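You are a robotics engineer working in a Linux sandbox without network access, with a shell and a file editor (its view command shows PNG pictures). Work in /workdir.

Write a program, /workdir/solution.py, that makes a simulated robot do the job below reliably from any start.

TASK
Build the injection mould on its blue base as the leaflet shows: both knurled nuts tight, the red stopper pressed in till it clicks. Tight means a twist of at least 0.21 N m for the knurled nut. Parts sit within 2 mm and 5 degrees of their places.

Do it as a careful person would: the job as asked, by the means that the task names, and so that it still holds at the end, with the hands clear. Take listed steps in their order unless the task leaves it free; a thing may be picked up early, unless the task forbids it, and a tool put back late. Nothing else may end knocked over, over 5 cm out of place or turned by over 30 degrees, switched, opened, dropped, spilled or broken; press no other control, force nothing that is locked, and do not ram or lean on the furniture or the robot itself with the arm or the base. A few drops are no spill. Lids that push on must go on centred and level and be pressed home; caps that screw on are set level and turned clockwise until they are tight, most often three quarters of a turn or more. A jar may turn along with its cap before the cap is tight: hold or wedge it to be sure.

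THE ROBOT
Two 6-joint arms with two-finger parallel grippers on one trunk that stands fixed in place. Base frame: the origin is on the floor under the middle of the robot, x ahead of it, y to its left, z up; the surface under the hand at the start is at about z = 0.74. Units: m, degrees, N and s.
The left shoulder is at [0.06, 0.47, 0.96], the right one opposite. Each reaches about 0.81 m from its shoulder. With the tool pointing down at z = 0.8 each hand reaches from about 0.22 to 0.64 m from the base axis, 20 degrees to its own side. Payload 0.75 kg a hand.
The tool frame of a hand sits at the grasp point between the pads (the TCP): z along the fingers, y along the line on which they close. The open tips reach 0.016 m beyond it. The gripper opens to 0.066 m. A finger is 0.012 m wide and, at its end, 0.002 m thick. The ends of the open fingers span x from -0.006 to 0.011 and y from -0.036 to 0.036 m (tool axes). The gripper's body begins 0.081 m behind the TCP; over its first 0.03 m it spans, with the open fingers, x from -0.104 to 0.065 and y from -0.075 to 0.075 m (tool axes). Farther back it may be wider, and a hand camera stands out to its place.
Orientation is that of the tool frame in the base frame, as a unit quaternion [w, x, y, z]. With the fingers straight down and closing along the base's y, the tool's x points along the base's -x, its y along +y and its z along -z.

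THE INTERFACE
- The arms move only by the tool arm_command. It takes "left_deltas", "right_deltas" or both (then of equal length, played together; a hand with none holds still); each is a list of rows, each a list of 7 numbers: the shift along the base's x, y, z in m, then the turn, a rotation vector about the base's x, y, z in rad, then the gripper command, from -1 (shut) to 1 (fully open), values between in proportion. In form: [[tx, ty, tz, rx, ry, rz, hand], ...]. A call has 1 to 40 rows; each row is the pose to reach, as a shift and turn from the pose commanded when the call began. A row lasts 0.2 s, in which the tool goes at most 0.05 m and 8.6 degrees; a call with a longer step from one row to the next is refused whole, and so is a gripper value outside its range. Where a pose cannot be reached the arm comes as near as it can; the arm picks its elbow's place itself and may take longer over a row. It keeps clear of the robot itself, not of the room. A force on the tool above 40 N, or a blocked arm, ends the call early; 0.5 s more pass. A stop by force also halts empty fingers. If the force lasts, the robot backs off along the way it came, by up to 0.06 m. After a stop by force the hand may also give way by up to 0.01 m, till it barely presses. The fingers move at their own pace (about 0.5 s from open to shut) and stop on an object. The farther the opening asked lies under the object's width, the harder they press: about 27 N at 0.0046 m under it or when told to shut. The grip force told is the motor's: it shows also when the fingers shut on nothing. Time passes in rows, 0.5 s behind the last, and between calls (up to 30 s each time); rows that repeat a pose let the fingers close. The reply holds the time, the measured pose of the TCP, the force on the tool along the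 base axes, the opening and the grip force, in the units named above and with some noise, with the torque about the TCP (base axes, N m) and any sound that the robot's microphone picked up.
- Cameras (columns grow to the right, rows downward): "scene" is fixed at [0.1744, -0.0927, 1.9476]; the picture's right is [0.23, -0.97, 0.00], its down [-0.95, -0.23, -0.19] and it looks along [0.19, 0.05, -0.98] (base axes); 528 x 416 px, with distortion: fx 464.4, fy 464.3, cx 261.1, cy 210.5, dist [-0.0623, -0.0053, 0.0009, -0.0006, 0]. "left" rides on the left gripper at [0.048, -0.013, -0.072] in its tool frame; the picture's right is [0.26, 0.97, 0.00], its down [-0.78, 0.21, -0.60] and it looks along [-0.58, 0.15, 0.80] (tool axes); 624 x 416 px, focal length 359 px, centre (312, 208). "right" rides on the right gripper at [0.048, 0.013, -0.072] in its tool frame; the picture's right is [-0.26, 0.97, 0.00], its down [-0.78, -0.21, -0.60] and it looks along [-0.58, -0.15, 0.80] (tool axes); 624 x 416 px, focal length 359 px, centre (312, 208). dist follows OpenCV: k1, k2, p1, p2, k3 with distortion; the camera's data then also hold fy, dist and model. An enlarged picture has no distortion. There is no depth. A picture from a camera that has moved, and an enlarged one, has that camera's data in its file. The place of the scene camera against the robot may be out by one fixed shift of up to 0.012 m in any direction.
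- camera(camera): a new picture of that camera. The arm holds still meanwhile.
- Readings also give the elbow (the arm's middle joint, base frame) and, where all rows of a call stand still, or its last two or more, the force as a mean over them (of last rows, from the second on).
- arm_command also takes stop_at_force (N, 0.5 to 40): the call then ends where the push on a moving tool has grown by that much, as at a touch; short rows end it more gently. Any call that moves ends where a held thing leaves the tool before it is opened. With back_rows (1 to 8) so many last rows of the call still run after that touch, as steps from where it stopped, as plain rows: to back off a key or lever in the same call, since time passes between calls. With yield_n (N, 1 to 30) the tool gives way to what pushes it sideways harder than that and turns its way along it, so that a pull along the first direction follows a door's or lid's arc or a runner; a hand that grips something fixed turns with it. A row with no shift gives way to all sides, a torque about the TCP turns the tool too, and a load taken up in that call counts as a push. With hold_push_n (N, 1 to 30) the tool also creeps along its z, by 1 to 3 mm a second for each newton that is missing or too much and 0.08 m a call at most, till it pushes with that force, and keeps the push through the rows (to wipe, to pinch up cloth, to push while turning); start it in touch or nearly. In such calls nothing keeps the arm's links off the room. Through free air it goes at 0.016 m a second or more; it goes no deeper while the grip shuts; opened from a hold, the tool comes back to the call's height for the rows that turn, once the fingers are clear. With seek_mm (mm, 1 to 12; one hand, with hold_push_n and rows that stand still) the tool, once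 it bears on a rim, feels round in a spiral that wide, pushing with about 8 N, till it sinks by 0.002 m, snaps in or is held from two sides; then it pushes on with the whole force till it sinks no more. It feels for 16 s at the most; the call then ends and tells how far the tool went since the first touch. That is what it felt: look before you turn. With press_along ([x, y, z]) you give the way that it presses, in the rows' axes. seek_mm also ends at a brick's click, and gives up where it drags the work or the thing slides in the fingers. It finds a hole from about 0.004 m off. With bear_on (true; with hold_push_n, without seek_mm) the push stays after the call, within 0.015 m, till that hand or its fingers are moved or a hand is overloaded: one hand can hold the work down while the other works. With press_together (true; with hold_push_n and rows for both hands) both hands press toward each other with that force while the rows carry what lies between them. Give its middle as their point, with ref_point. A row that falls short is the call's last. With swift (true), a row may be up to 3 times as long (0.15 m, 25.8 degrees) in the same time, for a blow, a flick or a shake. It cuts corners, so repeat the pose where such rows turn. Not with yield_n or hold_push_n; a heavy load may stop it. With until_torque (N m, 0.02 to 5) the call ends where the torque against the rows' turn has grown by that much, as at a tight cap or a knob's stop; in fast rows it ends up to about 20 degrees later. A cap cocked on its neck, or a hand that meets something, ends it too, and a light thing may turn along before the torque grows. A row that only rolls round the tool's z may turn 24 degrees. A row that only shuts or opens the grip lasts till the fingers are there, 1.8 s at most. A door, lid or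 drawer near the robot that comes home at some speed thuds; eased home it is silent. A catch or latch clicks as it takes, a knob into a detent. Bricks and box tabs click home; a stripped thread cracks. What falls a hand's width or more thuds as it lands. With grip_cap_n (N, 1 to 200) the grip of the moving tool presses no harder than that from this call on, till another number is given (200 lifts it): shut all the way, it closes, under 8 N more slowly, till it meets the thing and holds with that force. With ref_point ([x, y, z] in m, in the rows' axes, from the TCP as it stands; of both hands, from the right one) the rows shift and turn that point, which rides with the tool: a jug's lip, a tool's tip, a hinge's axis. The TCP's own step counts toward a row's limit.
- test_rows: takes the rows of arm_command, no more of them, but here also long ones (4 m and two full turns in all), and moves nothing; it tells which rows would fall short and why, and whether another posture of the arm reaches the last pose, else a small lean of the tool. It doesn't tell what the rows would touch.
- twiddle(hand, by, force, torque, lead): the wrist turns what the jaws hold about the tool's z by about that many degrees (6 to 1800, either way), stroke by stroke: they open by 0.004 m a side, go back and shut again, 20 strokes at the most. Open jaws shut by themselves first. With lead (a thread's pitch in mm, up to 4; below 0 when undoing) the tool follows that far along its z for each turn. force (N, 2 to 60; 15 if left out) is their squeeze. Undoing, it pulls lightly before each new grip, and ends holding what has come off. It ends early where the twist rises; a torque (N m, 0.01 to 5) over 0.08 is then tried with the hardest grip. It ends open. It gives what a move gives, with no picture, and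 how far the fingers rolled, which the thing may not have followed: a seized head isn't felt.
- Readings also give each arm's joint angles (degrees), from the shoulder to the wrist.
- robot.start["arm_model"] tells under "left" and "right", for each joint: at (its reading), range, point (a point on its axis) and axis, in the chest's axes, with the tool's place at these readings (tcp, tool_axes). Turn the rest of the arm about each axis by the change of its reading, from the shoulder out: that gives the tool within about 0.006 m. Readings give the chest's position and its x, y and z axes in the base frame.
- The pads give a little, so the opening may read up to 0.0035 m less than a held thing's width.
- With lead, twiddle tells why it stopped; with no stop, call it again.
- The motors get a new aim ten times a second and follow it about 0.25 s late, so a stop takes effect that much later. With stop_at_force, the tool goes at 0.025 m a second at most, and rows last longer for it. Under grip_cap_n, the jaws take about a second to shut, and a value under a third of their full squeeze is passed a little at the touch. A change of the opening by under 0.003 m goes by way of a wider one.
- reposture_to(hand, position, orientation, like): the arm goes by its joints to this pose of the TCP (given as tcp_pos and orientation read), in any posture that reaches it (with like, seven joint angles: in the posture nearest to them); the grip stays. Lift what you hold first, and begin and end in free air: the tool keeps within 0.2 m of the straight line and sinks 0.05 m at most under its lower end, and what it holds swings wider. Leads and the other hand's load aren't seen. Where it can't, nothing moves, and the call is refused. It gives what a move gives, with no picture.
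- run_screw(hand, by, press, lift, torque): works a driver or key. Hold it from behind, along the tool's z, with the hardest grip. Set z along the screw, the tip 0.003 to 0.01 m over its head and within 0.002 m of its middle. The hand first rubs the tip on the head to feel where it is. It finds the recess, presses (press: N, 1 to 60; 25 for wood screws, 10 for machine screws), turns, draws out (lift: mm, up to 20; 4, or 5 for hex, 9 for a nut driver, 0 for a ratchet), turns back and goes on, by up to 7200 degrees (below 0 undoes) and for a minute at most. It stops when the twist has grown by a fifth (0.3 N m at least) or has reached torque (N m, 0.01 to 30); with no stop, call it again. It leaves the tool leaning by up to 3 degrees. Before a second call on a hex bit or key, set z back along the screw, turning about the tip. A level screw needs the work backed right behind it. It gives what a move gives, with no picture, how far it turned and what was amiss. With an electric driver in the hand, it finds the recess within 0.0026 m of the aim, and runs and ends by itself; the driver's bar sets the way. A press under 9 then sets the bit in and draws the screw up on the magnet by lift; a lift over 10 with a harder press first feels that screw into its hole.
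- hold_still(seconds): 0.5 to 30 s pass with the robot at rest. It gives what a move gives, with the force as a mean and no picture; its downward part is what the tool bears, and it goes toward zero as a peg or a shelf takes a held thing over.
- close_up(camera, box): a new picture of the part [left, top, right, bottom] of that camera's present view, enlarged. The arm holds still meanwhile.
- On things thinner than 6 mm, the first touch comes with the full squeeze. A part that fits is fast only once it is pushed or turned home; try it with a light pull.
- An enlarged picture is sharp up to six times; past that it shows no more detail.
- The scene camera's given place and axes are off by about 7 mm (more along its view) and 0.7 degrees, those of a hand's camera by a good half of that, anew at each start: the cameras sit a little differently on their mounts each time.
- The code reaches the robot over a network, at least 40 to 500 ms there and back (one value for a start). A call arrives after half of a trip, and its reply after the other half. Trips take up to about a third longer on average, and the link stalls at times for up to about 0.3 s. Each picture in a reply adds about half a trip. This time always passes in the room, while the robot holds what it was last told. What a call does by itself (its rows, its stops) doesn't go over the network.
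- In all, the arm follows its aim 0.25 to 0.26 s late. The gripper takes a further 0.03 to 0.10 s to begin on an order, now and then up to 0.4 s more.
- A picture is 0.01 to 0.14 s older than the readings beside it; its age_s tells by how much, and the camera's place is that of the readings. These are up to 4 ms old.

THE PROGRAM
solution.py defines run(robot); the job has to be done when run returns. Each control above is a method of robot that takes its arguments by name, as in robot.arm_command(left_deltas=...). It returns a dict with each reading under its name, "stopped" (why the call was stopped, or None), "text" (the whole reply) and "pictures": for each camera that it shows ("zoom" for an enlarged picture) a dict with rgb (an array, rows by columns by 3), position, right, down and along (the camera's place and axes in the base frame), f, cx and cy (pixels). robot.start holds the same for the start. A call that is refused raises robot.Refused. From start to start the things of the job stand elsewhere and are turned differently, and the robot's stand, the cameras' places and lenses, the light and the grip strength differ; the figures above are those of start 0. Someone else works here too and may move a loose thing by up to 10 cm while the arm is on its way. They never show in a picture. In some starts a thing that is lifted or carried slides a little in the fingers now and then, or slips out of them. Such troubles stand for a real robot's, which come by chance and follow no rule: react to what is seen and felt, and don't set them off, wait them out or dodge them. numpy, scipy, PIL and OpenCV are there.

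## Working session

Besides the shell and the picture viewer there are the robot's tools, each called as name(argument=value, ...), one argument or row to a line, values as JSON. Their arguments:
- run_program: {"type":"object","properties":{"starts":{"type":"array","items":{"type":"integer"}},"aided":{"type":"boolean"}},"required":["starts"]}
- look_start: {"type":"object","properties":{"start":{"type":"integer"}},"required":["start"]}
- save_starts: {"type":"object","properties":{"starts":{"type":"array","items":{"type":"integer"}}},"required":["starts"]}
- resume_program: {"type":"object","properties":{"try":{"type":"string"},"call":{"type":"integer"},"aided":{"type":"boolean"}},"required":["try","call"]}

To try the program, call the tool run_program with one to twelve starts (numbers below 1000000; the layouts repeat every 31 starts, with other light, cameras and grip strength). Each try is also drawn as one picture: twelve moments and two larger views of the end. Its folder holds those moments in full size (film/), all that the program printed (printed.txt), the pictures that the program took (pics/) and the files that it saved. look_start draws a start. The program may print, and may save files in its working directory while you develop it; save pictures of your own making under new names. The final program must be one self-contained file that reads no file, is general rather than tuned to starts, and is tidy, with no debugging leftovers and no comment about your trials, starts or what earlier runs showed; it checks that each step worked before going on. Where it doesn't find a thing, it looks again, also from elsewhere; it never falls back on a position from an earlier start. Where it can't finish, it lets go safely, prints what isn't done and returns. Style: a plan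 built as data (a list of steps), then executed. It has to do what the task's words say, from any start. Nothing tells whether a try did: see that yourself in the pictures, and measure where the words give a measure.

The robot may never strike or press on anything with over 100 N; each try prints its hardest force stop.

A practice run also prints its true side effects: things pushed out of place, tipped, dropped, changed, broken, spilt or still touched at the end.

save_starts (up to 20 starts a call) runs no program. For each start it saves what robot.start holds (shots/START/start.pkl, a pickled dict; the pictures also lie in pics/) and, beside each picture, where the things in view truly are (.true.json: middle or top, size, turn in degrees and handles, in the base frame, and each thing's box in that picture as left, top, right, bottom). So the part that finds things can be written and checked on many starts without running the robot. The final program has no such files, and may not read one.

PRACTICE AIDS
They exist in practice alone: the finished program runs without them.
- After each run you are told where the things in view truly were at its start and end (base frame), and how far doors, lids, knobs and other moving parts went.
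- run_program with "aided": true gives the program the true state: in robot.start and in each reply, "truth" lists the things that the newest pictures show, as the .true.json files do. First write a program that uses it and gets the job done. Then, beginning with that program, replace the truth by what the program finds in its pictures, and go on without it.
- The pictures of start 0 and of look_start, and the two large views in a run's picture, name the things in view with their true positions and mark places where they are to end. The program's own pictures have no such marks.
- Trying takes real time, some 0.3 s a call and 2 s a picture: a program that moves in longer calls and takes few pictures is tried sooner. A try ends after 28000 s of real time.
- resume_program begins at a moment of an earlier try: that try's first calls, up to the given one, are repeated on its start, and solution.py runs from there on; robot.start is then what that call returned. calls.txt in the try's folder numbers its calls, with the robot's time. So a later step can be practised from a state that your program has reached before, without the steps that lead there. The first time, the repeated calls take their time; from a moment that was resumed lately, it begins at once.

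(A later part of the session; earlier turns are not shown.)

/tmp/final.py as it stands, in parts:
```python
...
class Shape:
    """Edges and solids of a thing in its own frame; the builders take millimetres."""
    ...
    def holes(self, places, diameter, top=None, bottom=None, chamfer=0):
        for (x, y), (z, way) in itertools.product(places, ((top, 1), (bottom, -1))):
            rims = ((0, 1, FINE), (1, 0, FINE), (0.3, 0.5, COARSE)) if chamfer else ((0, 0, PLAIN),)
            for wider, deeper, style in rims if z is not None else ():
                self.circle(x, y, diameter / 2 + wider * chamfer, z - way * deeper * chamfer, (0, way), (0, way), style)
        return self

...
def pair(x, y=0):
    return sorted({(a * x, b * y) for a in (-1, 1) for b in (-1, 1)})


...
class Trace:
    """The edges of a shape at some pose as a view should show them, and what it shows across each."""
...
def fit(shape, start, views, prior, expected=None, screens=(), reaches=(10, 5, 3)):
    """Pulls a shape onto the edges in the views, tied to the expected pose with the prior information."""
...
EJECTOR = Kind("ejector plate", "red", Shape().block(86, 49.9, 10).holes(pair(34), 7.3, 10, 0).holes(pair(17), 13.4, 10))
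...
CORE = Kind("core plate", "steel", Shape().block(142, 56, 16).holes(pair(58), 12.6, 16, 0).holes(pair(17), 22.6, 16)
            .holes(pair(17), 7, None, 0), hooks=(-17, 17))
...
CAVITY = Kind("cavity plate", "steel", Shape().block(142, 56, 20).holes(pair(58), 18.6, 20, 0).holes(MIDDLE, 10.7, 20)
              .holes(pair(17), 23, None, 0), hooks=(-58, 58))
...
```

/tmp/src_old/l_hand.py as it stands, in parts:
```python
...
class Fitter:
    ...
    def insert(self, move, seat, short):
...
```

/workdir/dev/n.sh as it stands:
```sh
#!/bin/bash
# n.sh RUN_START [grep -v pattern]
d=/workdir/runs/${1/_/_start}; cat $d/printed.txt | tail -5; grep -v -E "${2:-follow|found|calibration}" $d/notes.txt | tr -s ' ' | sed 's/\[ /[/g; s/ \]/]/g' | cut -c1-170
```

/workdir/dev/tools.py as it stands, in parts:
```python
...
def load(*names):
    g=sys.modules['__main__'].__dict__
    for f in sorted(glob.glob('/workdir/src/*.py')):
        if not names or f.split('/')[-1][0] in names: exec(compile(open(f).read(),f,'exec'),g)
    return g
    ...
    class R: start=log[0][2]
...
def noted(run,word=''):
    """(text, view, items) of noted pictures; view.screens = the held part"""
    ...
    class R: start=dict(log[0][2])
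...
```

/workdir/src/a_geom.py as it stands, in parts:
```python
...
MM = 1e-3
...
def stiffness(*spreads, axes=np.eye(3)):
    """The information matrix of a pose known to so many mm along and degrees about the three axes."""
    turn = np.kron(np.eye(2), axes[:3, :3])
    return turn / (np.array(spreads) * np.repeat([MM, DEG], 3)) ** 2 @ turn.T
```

View /tmp/m.png

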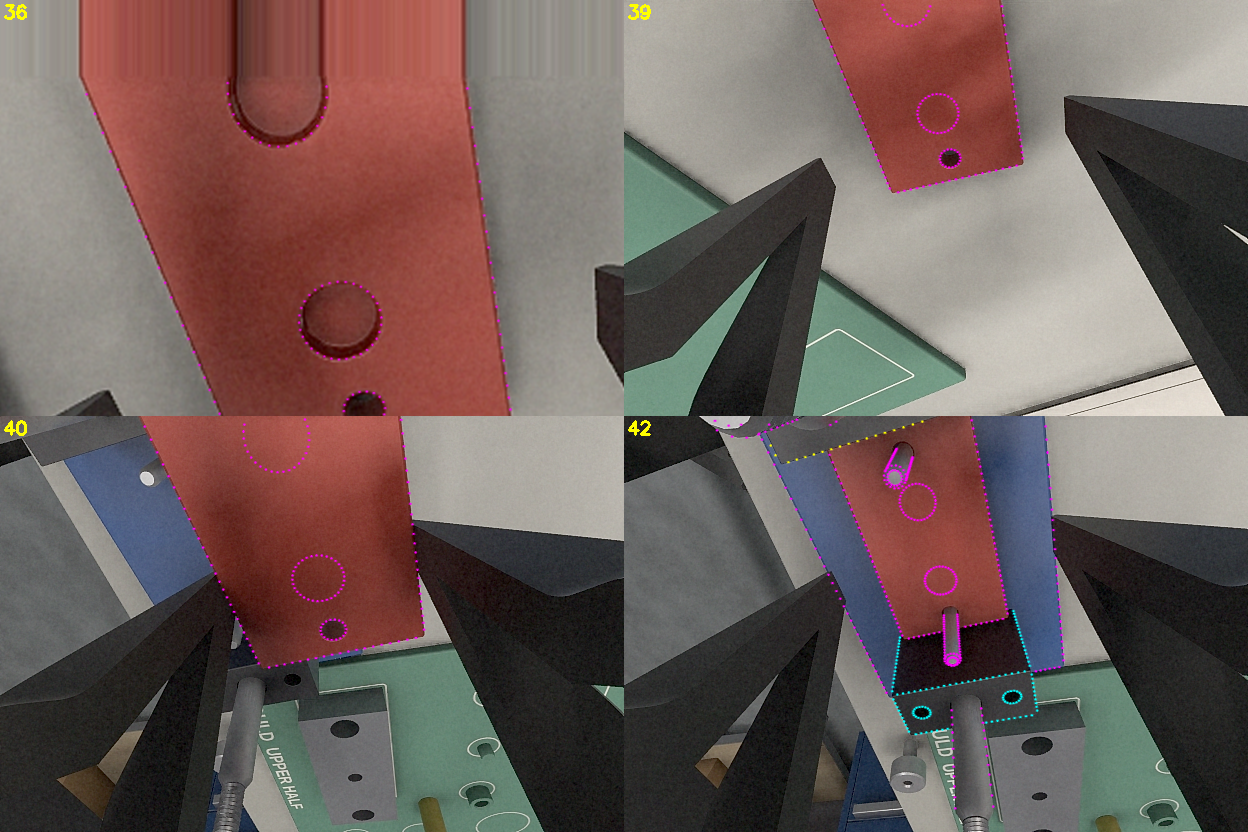

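```bash
cd /workdir; export OMP_NUM_THREADS=1; dev/n.sh 029_60 'follow|settled|vantage' | grep -E -B4 -A48 "STEP put the retainer plate over the pins 1$" | cut -c1-140|cut -d' ' -f3-; echo; dev/n.sh 029_37 'follow|settled' | grep -E -B5 -A2 "TROUBLE.*missed" | cut -c1-150
```

```text
c178 p47 mould 0.64 162.01 [0.11 0.25 0.53 -0.08 -0.11 -0.1]
c178 p47 seated ejector pin 0.62 [0.03 -0.3 0.25 0.55 -0.28 0.]
c178 p47 TRUE ejector pin [18.03 0.26] [24. 87.] 0 -59.00
c178 p47 TRUE ejector pin [-17.03 -0.3] [24. 87.] 0 -75.00
c178 p47 STEP put the retainer plate over the pins 1
c178 p47 route retainer plate [0, 1] 5.20 left lean 5 4 slack 280 74 roll 68 28 tip [7.69 0. -2.49] checked 3 5
c181 p48 confirm retainer plate 0.87 [-0.62 -1.2 -1.13 -0.53 0.48 0.02]
c185 p48 gripped retainer plate 49.50 of 50.00 24.70
c187 p49 grip retainer plate 0.81 [-0.2 -0.43 0.46 0.16 -0.15 0.18]
c188 p50 mould 0.67 67.34 [-0.32 -0.06 0.81 -0.12 -0. -0.16]
c191 p50 sunk 80 [1.09 -1.19 82.07] OK
c193 p50 sunk 53 [4.94 -9.82 72.45] BLOCKED
c195 p51 grip retainer plate 0.80 [-0.16 -0.04 -5.55 -0.13 24.12 -0.22]
c196 p52 mould 0.67 83.64 [-0.12 0.29 0.02 -0. 0.02 0.23]
c198 p52 sunk 53 [2.73 -5.56 69.48] BLOCKED
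c200 p52 sunk 53 [2.09 -5.06 65.28] BLOCKED
c202 p52 sunk 53 [0.94 -3.89 63.4] BLOCKED
c204 p53 grip retainer plate 0.75 [-2.98 0.1 -6.24 0.12 24.38 0.54]
c205 p54 mould 0.49 67.08 [-0.29 -0.6 0.31 -0.06 0.04 -0.03]
c207 p54 sunk 53 [0.65 -8.9 70.74] BLOCKED
c209 p54 sunk 53 [-1.34 -4.52 70.01] BLOCKED
c211 p54 sunk 53 [3.46 -4.79 71.42] BLOCKED
c213 p55 grip retainer plate 0.35 [1.81 -0.49 0.61 1.37 3.31 0.92]
c214 p56 mould 0.12 10.94 [-0.09 -0.13 0.35 -0. -0.01 -0.14]
c215 p56 sunk 53 [3. -6.52 73.56] BLOCKED
c217 p56 sunk 53 [3.79 -5.39 74.73] BLOCKED
c219 p56 sunk 53 [1.65 -5.52 74.15] BLOCKED
c221 p57 grip retainer plate 0.32 [-2.6 0.7 0.41 0.4 25.15 1.01]
c222 p58 mould 0.02 0.91 [-0.14 -0.07 0. 0. -0. 0.02]
c223 p58 sunk 53 [2.49 -7.24 73.4] BLOCKED
c225 p58 sunk 53 [3.16 -4.86 74.9] BLOCKED
c227 p58 sunk 53 [1.08 -7.29 73.39] BLOCKED
c229 p59 grip retainer plate 0.38 [-2.08 0.09 -1.94 -1.28 27.09 -0.94]
c230 p60 mould 0.11 22.75 [0.13 0.06 -0.08 0.03 -0.01 0.05]
c230 p60 TROUBLE Trouble('the retainer plate does not go in')
c232 p61 grip retainer plate 0.77 [-2.15 0.65 -4.35 0.94 4.78 0.27]
c238 p62 confirm retainer plate 0.00 [0. 0. 0. 0. 0. 0.]
c238 p62 TROUBLE Trouble('the retainer plate is not where it was')
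c242 p64 found retainer plate [466.92 270.5 752.52] tilt 0 0.77
c244 p65 mould 0.66 346.17 [-1.01 4.83 0.78 -0.47 -0.06 -0.21]
c244 p65 seated ejector pin 0.29 [1.16 0.87 8.03 2. -1.61 -0.]
c246 p66 mould 0.69 390.25 [0.16 -0.1 1.03 -0.5 0.01 0.04]
c246 p66 seated ejector pin 0.22 [0.92 1.23 7.62 2.06 -1.14 0.]
c246 p66 TROUBLE Trouble('the ejector pin does not sit right')
c252 p69 found ejector pin [355.17 41.46 772.4] tilt 92 0.52
c254 p70 confirm ejector pin 0.64 [-2.92 1.4 -0.07 -1.63 -1.04 -0.11]
c256 p71 mould 0.70 355.67 [0.03 0.04 0.75 -0.45 -0.01 -0.18]
c256 p71 seated ejector pin 0.25 [-0.1 0.76 -0.59 -1.97 -0.6 -0.]
c258 p72 mould 0.72 369.81 [-0.06 0.03 1.68 -0.1 0.21 0.18]
c258 p72 seated ejector pin 0.15 [0.22 1.02 8.33 2.56 -0.5 0.]
c258 p72 TROUBLE Trouble('the ejector pin does not sit right')
c258 p72 STEP stand the first ejector pin on its head 2
c258 p72 route ejector pin [0, 99, 1] 8.67 left lean 2 2 slack 108 254 roll 2 -6 tip [1.49 0. -15.37] checked 22 106

 522.8 c248 p60 TRUE core plate [0. 0.] [61. 77.] 0 0.00
 522.8 c248 p60 STEP put the first core insert into its pocket 1
 522.8 c248 p60 route core insert [0, 1] 5.79 left lean 25 25 slack 109 31 roll 21 -7 tip [0.85 0. 2.99] checked 2 2
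 529.3 c250 p61 confirm core insert 0.60 [0.1 -0.67 -1.33 0.14 0.32 -0.08]
 535.3 c254 p61 gripped core insert 0.00 of 22.00 25.70
 536.3 c255 p61 TROUBLE Trouble('the fingers missed the core insert')
 544.9 c260 p63 found core insert [568.28 222.57 756.91] tilt 0 0.66
 544.9 c260 p63 STEP put the first core insert into its pocket 2
```

```bash
cd /workdir; export OMP_NUM_THREADS=1; dev/n.sh 029_48 'follow|vantage' | grep -E -B26 -A1 "TROUBLE.*recess" | cut -c1-140|cut -d' ' -f3-; for f in runs/02[3-9]_start*/notes.txt; do awk '/STEP/{if(n)printf "%d ",n; n=0; p=($0~/STEP stand/)} p&&/sunk/{n++} END{printf "| "}' $f; done
```

```text
c164 p41 sunk [-0.04 -0.8 27.39]
c166 p41 settled 1.00 [-0.38 -0.41 0.81 -0.09 -0.21 0.43]
c167 p41 sunk [1.76 -1. 27.42]
c169 p42 grip ejector pin 0.60 [0.1 -0.34 0.25 0.34 0.42 0.56]
c170 p43 mould 0.62 110.67 [-0.04 0.05 -0.21 -0.02 0.04 -0.06]
c172 p43 gauge [-7.38 -0.21 27.88]
c175 p43 settled 1.05 [0.1 -0.46 -0.87 -0.33 0.19 -0.19]
c176 p43 sunk [0.99 -2.12 27.82]
c179 p43 settled 1.05 [0.06 0.52 -0.59 0.02 0.16 0.33]
c180 p43 sunk [1.2 -1.84 27.7]
c185 p43 settled 1.14 [0.58 0.22 1.68 0.06 0.18 0.2]
c186 p43 sunk [3.15 0.52 28.04]
c188 p44 grip ejector pin 0.61 [-0. -0.23 -0.09 0.22 -0.12 0.36]
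c189 p45 mould 0.63 115.24 [0.13 0.34 -0.27 0.06 -0.02 -0.05]
c191 p45 gauge [-8.89 -1.69 28.32]
c194 p45 settled 1.05 [0.54 -0.28 0.32 -0.11 0.43 -0.03]
c195 p45 sunk [-0.09 0.09 27.45]
c199 p45 settled 1.09 [0.5 0.41 -0.51 -0.13 0.24 0.21]
c200 p45 sunk [2.44 -3.31 27.66]
c202 p45 settled 1.00 [0.3 0.2 -0.55 0.07 0.17 -0.07]
c203 p45 sunk [1.51 1.05 27.95]
c205 p46 grip ejector pin 0.59 [0.02 -0.16 -0.3 0.13 -0.29 0.21]
c206 p47 mould 0.62 107.82 [-0.11 -0.32 0.24 -0.05 0.02 0.08]
c208 p47 gauge [-9. -1.64 27.73]
c212 p47 settled 1.09 [0.08 -0.48 1.48 0.06 -0.44 0.07]
c213 p47 sunk [-0.34 -1.86 27.99]
c214 p47 TROUBLE Trouble('the pin does not go into its recess')
c218 p48 grip ejector pin 0.45 [0.07 0.02 -0.45 -0.1 -0.04 -0.17]
| | 1 1 | 1 1 | 1 1 | 1 1 | | 1 1 | 1 2 | 1 1 | 1 1 | 1 1 | 1 3 | 1 1 | 1 3 | 2 13 1 | 3 1 | 2 1 | 1 1 | 1 1 | 1 2 | 1 1 | 3 1 | 1 1 | 13 13 13 13 13 13 13 13 13 13 13 13 13 13 13 13 13 13 13 13 13 13 13 13 13 13 13 13 13 5 13 13 | 1 1 | 1 2 | 1 1 | 13 4 1 | 3 1 | 1 1 1 1 | 
```

```bash
cd /workdir; export OMP_NUM_THREADS=1; dev/n.sh 029_48 'follow|vantage|settled' | grep -E -B3 -A8 "STEP stand the first" | cut -c1-140|cut -d' ' -f3-; python3 dev/v.py 029_60 50 52 029_48 41:2 42 43:3 44
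```

```text
c121 p36 mould 0.63 205.10 [-0.12 -0.41 -0.92 -0.08 0.15 0.07]
c121 p36 seated ejector plate 0.83 [0.02 -0.21 -1.06 -0.08 -1. -0.41]
c121 p36 TRUE ejector plate [-1. 0.] [18. 28.] 0 0.00
c121 p36 STEP stand the first ejector pin on its head 1
c121 p36 route ejector pin [0, 1] 5.21 left lean 54 54 slack 265 19 roll 33 110 tip [-3.28 0. 18.21] checked 2 2
c125 p37 confirm ejector pin 0.45 [0.83 -3.42 -0.03 -0.13 0.07 0.]
c129 p37 gripped ejector pin 4.50 of 6.00 30.20
c131 p38 grip ejector pin 0.50 [-0.21 -0.45 -2.51 -0.17 -4.47 -0.24]
c132 p39 mould 0.65 202.46 [-3.93 0.72 -0.03 -0.27 0.37 -0.48]
c135 p39 gauge [-7.95 -0.76 27.4]
c144 p39 sunk [0.68 -1.5 27.79]
c148 p39 sunk [1.07 -0.56 27.49]
--
c214 p47 TROUBLE Trouble('the pin does not go into its recess')
c218 p48 grip ejector pin 0.45 [0.07 0.02 -0.45 -0.1 -0.04 -0.17]
c224 p49 confirm ejector pin 0.57 [-1.48 -4.98 0.05 0.31 0.05 -0.01]
c224 p49 STEP stand the first ejector pin on its head 2
c224 p49 route ejector pin [0, 1] 5.06 left lean 59 59 slack 227 27 roll -146 -84 tip [3.46 0. 8.5] checked 2 2
c226 p50 confirm ejector pin 0.58 [4.53 -2.46 0.86 -0.25 -0.12 0.]
c230 p50 gripped ejector pin 4.80 of 6.00 30.10
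c232 p51 grip ejector pin 0.71 [0.51 -0.18 -0.49 0.03 -0.44 -0.05]
c233 p52 mould 0.55 88.87 [0.25 -0.93 0.13 0.08 0.43 -0.3]
c235 p52 gauge [-8.47 -0.55 26.73]
c241 p52 sunk [1.31 -1.19 27.2]
c245 p52 sunk [0.74 -1.02 27.38]
```

View /tmp/m.png

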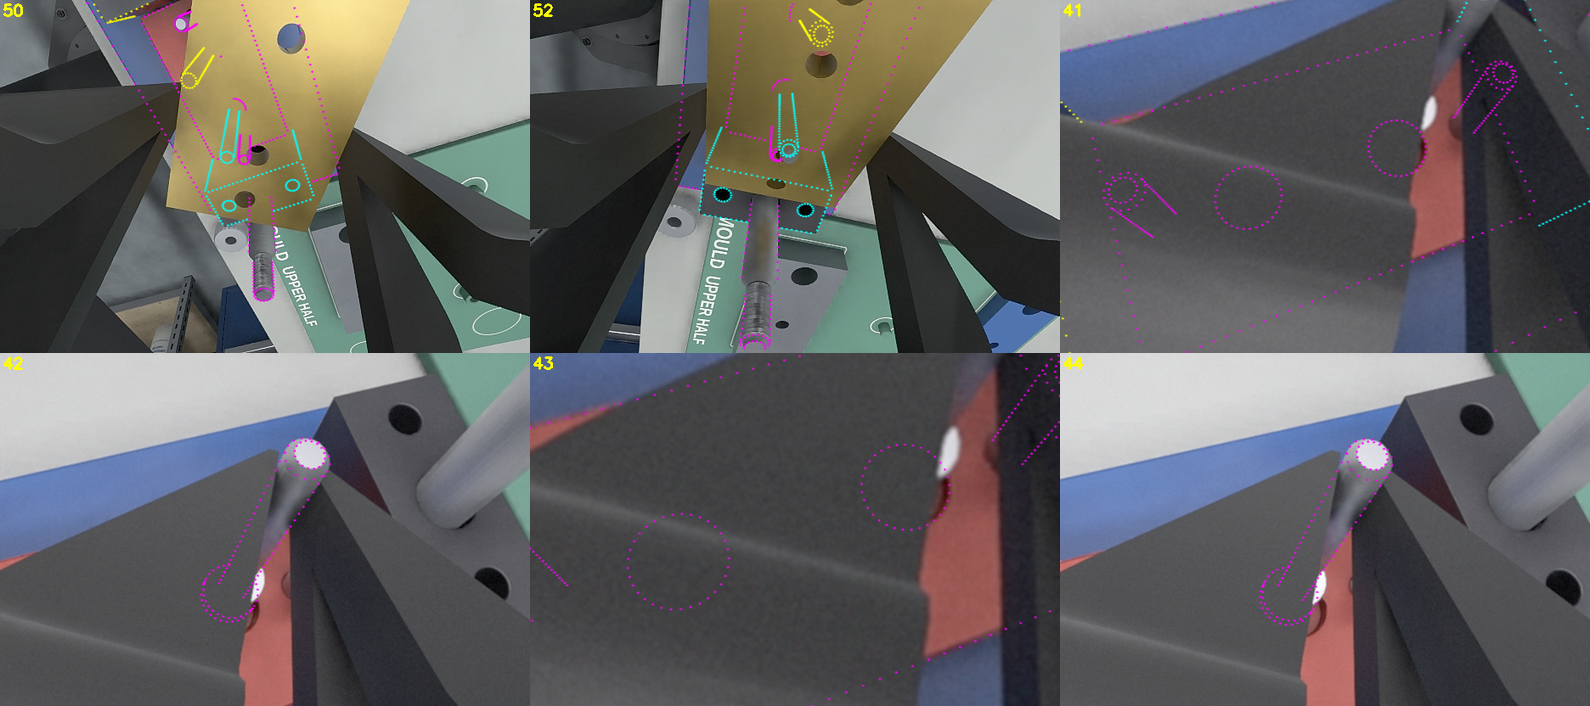

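```bash
cd /workdir; export OMP_NUM_THREADS=1; sed -n 1,110p src/b_shape.py
```

```text
# ---------------------------------------------------------------- shapes

PLAIN, PRINTED, FINE, COARSE = range(4)  # a chamfer shows as two fine edges from nearby, as one coarse edge from afar


class Shape:
    """Edges and solids of a thing in its own frame; the builders take millimetres."""

    def __init__(self, hulls=(), rods=()):
        self.edges = np.zeros((0, 14))  # point, tangent, both face normals, length, style
        self.hulls = list(hulls)        # corners, face planes
        self.rods = list(rods)          # x, y, radius, bottom, top

    def _add(self, points, tangents, first, second, length, style=PLAIN):
        columns = [np.broadcast_to(c, points.shape) for c in (points, tangents, first, second)]
        extra = np.tile([length * MM, style], (len(points), 1))
        self.edges = np.vstack([self.edges, np.hstack([columns[0] * MM, *columns[1:], extra])])
        return self

    def line(self, a, b, first=Z, second=Z, style=PLAIN):
        a, b = np.array(a, float), np.array(b, float)
        count = int(np.clip(norm(b - a) / (5 if style == PRINTED else 2.5), 4, 40))
        along = (np.arange(count)[:, None] + 1) / (count + 1)
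        return self._add(a + along * (b - a), unit(b - a), first, second, norm(b - a) / count, style)

    def circle(self, x, y, radius, z, first=(0, 1), second=(0, 1), style=PLAIN):
        """The faces that meet at the circle have normals (outward, upward)."""
        count = int(np.clip(radius * (2 if style == PRINTED else 5), 16, 56))
        out = spokes(count)
        return self._add([x, y, z] + radius * out, np.cross(Z, out), first[0] * out + first[1] * Z,
                         second[0] * out + second[1] * Z, 2 * np.pi * radius / count, style)

    def hull(self, corners):
        corners = np.array(corners, float) * MM
        self.hulls.append((corners, np.unique(ConvexHull(corners).equations.round(7), axis=0)))
        return self

    def block(self, length, width, height, at=(0, 0, 0)):
        half = np.array([length, width, height]) / 2
        centre, axes = at + half * Z, np.eye(3)
        for k, i, j in ((0, 1, 2), (1, 2, 0), (2, 0, 1)):
            for a, b in itertools.product((-1, 1), repeat=2):
                middle = centre + half * (a * axes[i] + b * axes[j])
                self.line(middle - half * axes[k], middle + half * axes[k], a * axes[i], b * axes[j])
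        return self.hull(centre + half * list(itertools.product((-1, 1), repeat=3)))

    def holes(self, places, diameter, top=None, bottom=None, chamfer=0):
        for (x, y), (z, way) in itertools.product(places, ((top, 1), (bottom, -1))):
            rims = ((0, 1, FINE), (1, 0, FINE), (0.3, 0.5, COARSE)) if chamfer else ((0, 0, PLAIN),)
            for wider, deeper, style in rims if z is not None else ():
                self.circle(x, y, diameter / 2 + wider * chamfer, z - way * deeper * chamfer, (0, way), (0, way), style)
        return self

    def rod(self, diameter, bottom, top, chamfers=(0, 0), places=((0, 0),)):
        """An upright cylinder; an end whose chamfer is None shows no edge."""
        radius = diameter / 2
        for x, y in places:
            for z, way, chamfer in ((bottom, -1, chamfers[0]), (top, 1, chamfers[1])):
                if chamfer:
                    self.circle(x, y, radius, z - way * chamfer, (1, 0), (0.7, 0.7 * way), FINE)
                    self.circle(x, y, radius - chamfer, z, (0, way), (0.7, 0.7 * way), FINE)
                if chamfer is not None:
                    self.circle(x, y, radius - 0.3 * chamfer, z - 0.4 * way * chamfer, (1, 0), (0, way), COARSE if chamfer else PLAIN)
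            self.rods.append(np.array([x, y, radius, bottom + (chamfers[0] or 0), top - (chamfers[1] or 0)]) * MM)
        return self

    def print_on(self, at, frames, rings):
        for x, y, a, b in frames:
            for side in (-1, 1):
                self.line(np.add(at, (x - a / 2, y + side * b / 2, 0)), np.add(at, (x + a / 2, y + side * b / 2, 0)), style=PRINTED)
                self.line(np.add(at, (x + side * a / 2, y - b / 2, 0)), np.add(at, (x + side * a / 2, y + b / 2, 0)), style=PRINTED)
        for x, y, diameter in rings:
            self.circle(at[0] + x, at[1] + y, diameter / 2, at[2], style=PRINTED)
        return self

    def join(self, other, frame):
        """Adds another shape that stands upright at that pose."""
        turn, e = frame[:3, :3], other.edges
        turned = (e[:, 3:12].reshape(-1, 3) @ turn.T).reshape(-1, 9)
        self.edges = np.vstack([self.edges, np.c_[carry(frame, e[:, :3]), turned, e[:, 12:]]])
        self.hulls += [(carry(frame, corners), planes @ inv(frame)) for corners, planes in other.hulls]
        self.rods += [np.r_[carry(frame, (x, y, 0))[:2], radius, np.add(ends, frame[2, 3])] for x, y, radius, *ends in other.rods]
        return self

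    def blocks(self):
        return Shape(hulls=self.hulls)

    def pegs(self):
        return Shape(rods=self.rods)

    def solids(self):
        """The corner points of each solid."""
        return [corners for corners, _ in self.hulls] + [
            np.vstack([[x, y, z] + radius * spokes(16) for z in (bottom, top)]) for x, y, radius, bottom, top in self.rods]

    def skin(self):
        """Points along the edges and all over the cylinders."""
        rings = [[x, y, z] + radius * spokes(24) for x, y, radius, bottom, top in self.rods for z in np.arange(bottom, top, 4 * MM)]
        return np.vstack([self.edges[self.edges[:, 13] != COARSE, :3], *self.solids(), *rings])

    def hides(self, points, eye, grow=-0.25 * MM):
        """Which of the points the solids cover for an eye; all in this shape's frame."""
        ray = eye - points
        ray[np.abs(ray) < 1e-9] = 1e-9
        hidden = np.zeros(len(points), bool)
        for _, planes in self.hulls:
            rate = planes[:, :3] @ ray.T
            cross = (grow - planes[:, 3:] - planes[:, :3] @ points.T) / rate
```

```bash
cd /workdir; export OMP_NUM_THREADS=1; cat > /tmp/fl.py <<'E'
import sys,re;sys.path.insert(0,'dev')
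from tools import *
load()
D={EJECTOR:13.4,CORE:22.6,CAVITY:23};R={k:[] for k in D}
for run in sorted(glob.glob('runs/02[4-9]_start*')):
    run=run.split('/')[1]
    try: N=[x for x in noted(run,('confirm ejector plate','confirm core plate','confirm cavity plate'))]
    except Exception as e: print(e);continue
    for t,v,items in N:
        k=next(k for k in D if k.name==items[0][0]);f=items[0][1]
        sh=Shape().holes(pair(17),D[k],k.size[2]/2/MM)
        r=fit(sh,f,[v],stiffness(.2,.2,.2,.1,.1,.1),None,(),(4,));w=Trace(v,sh,f).weight.sum()
        R[k].append((round(r.score,2),int(w),run[1:3]+'_'+run[9:],v.no))
for k,r in R.items(): r.sort();print(k.name,len(r),r[:4],r[-3:],'min w',min(x[1] for x in r))
E
python3 /tmp/fl.py | sed 's/np.float64//g'
```

```text
ejector plate 67 [((0.0), 52, '29_48', 27), ((0.02), 39, '29_36', 39), ((0.7), 46, '28_55', 39), ((0.72), 27, '28_81', 39)] [((0.82), 48, '26_46', 19), ((0.82), 50, '24_52', 36), ((0.83), 51, '29_56', 38)] min w 27
core plate 38 [((0.11), 63, '27_50', 145), ((0.64), 82, '24_1', 80), ((0.71), 69, '28_61', 81), ((0.76), 80, '28_54', 110)] [((0.87), 83, '28_55', 65), ((0.87), 89, '28_81', 69), ((0.88), 88, '26_46', 69)] min w 63
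cavity plate 64 [((0.01), 93, '25_1', 7), ((0.02), 84, '28_54', 122), ((0.02), 91, '28_39', 72), ((0.02), 92, '29_34', 77)] [((0.04), 93, '29_60', 134), ((0.06), 82, '27_58', 78), ((0.16), 80, '25_1', 1)] min w 77
```

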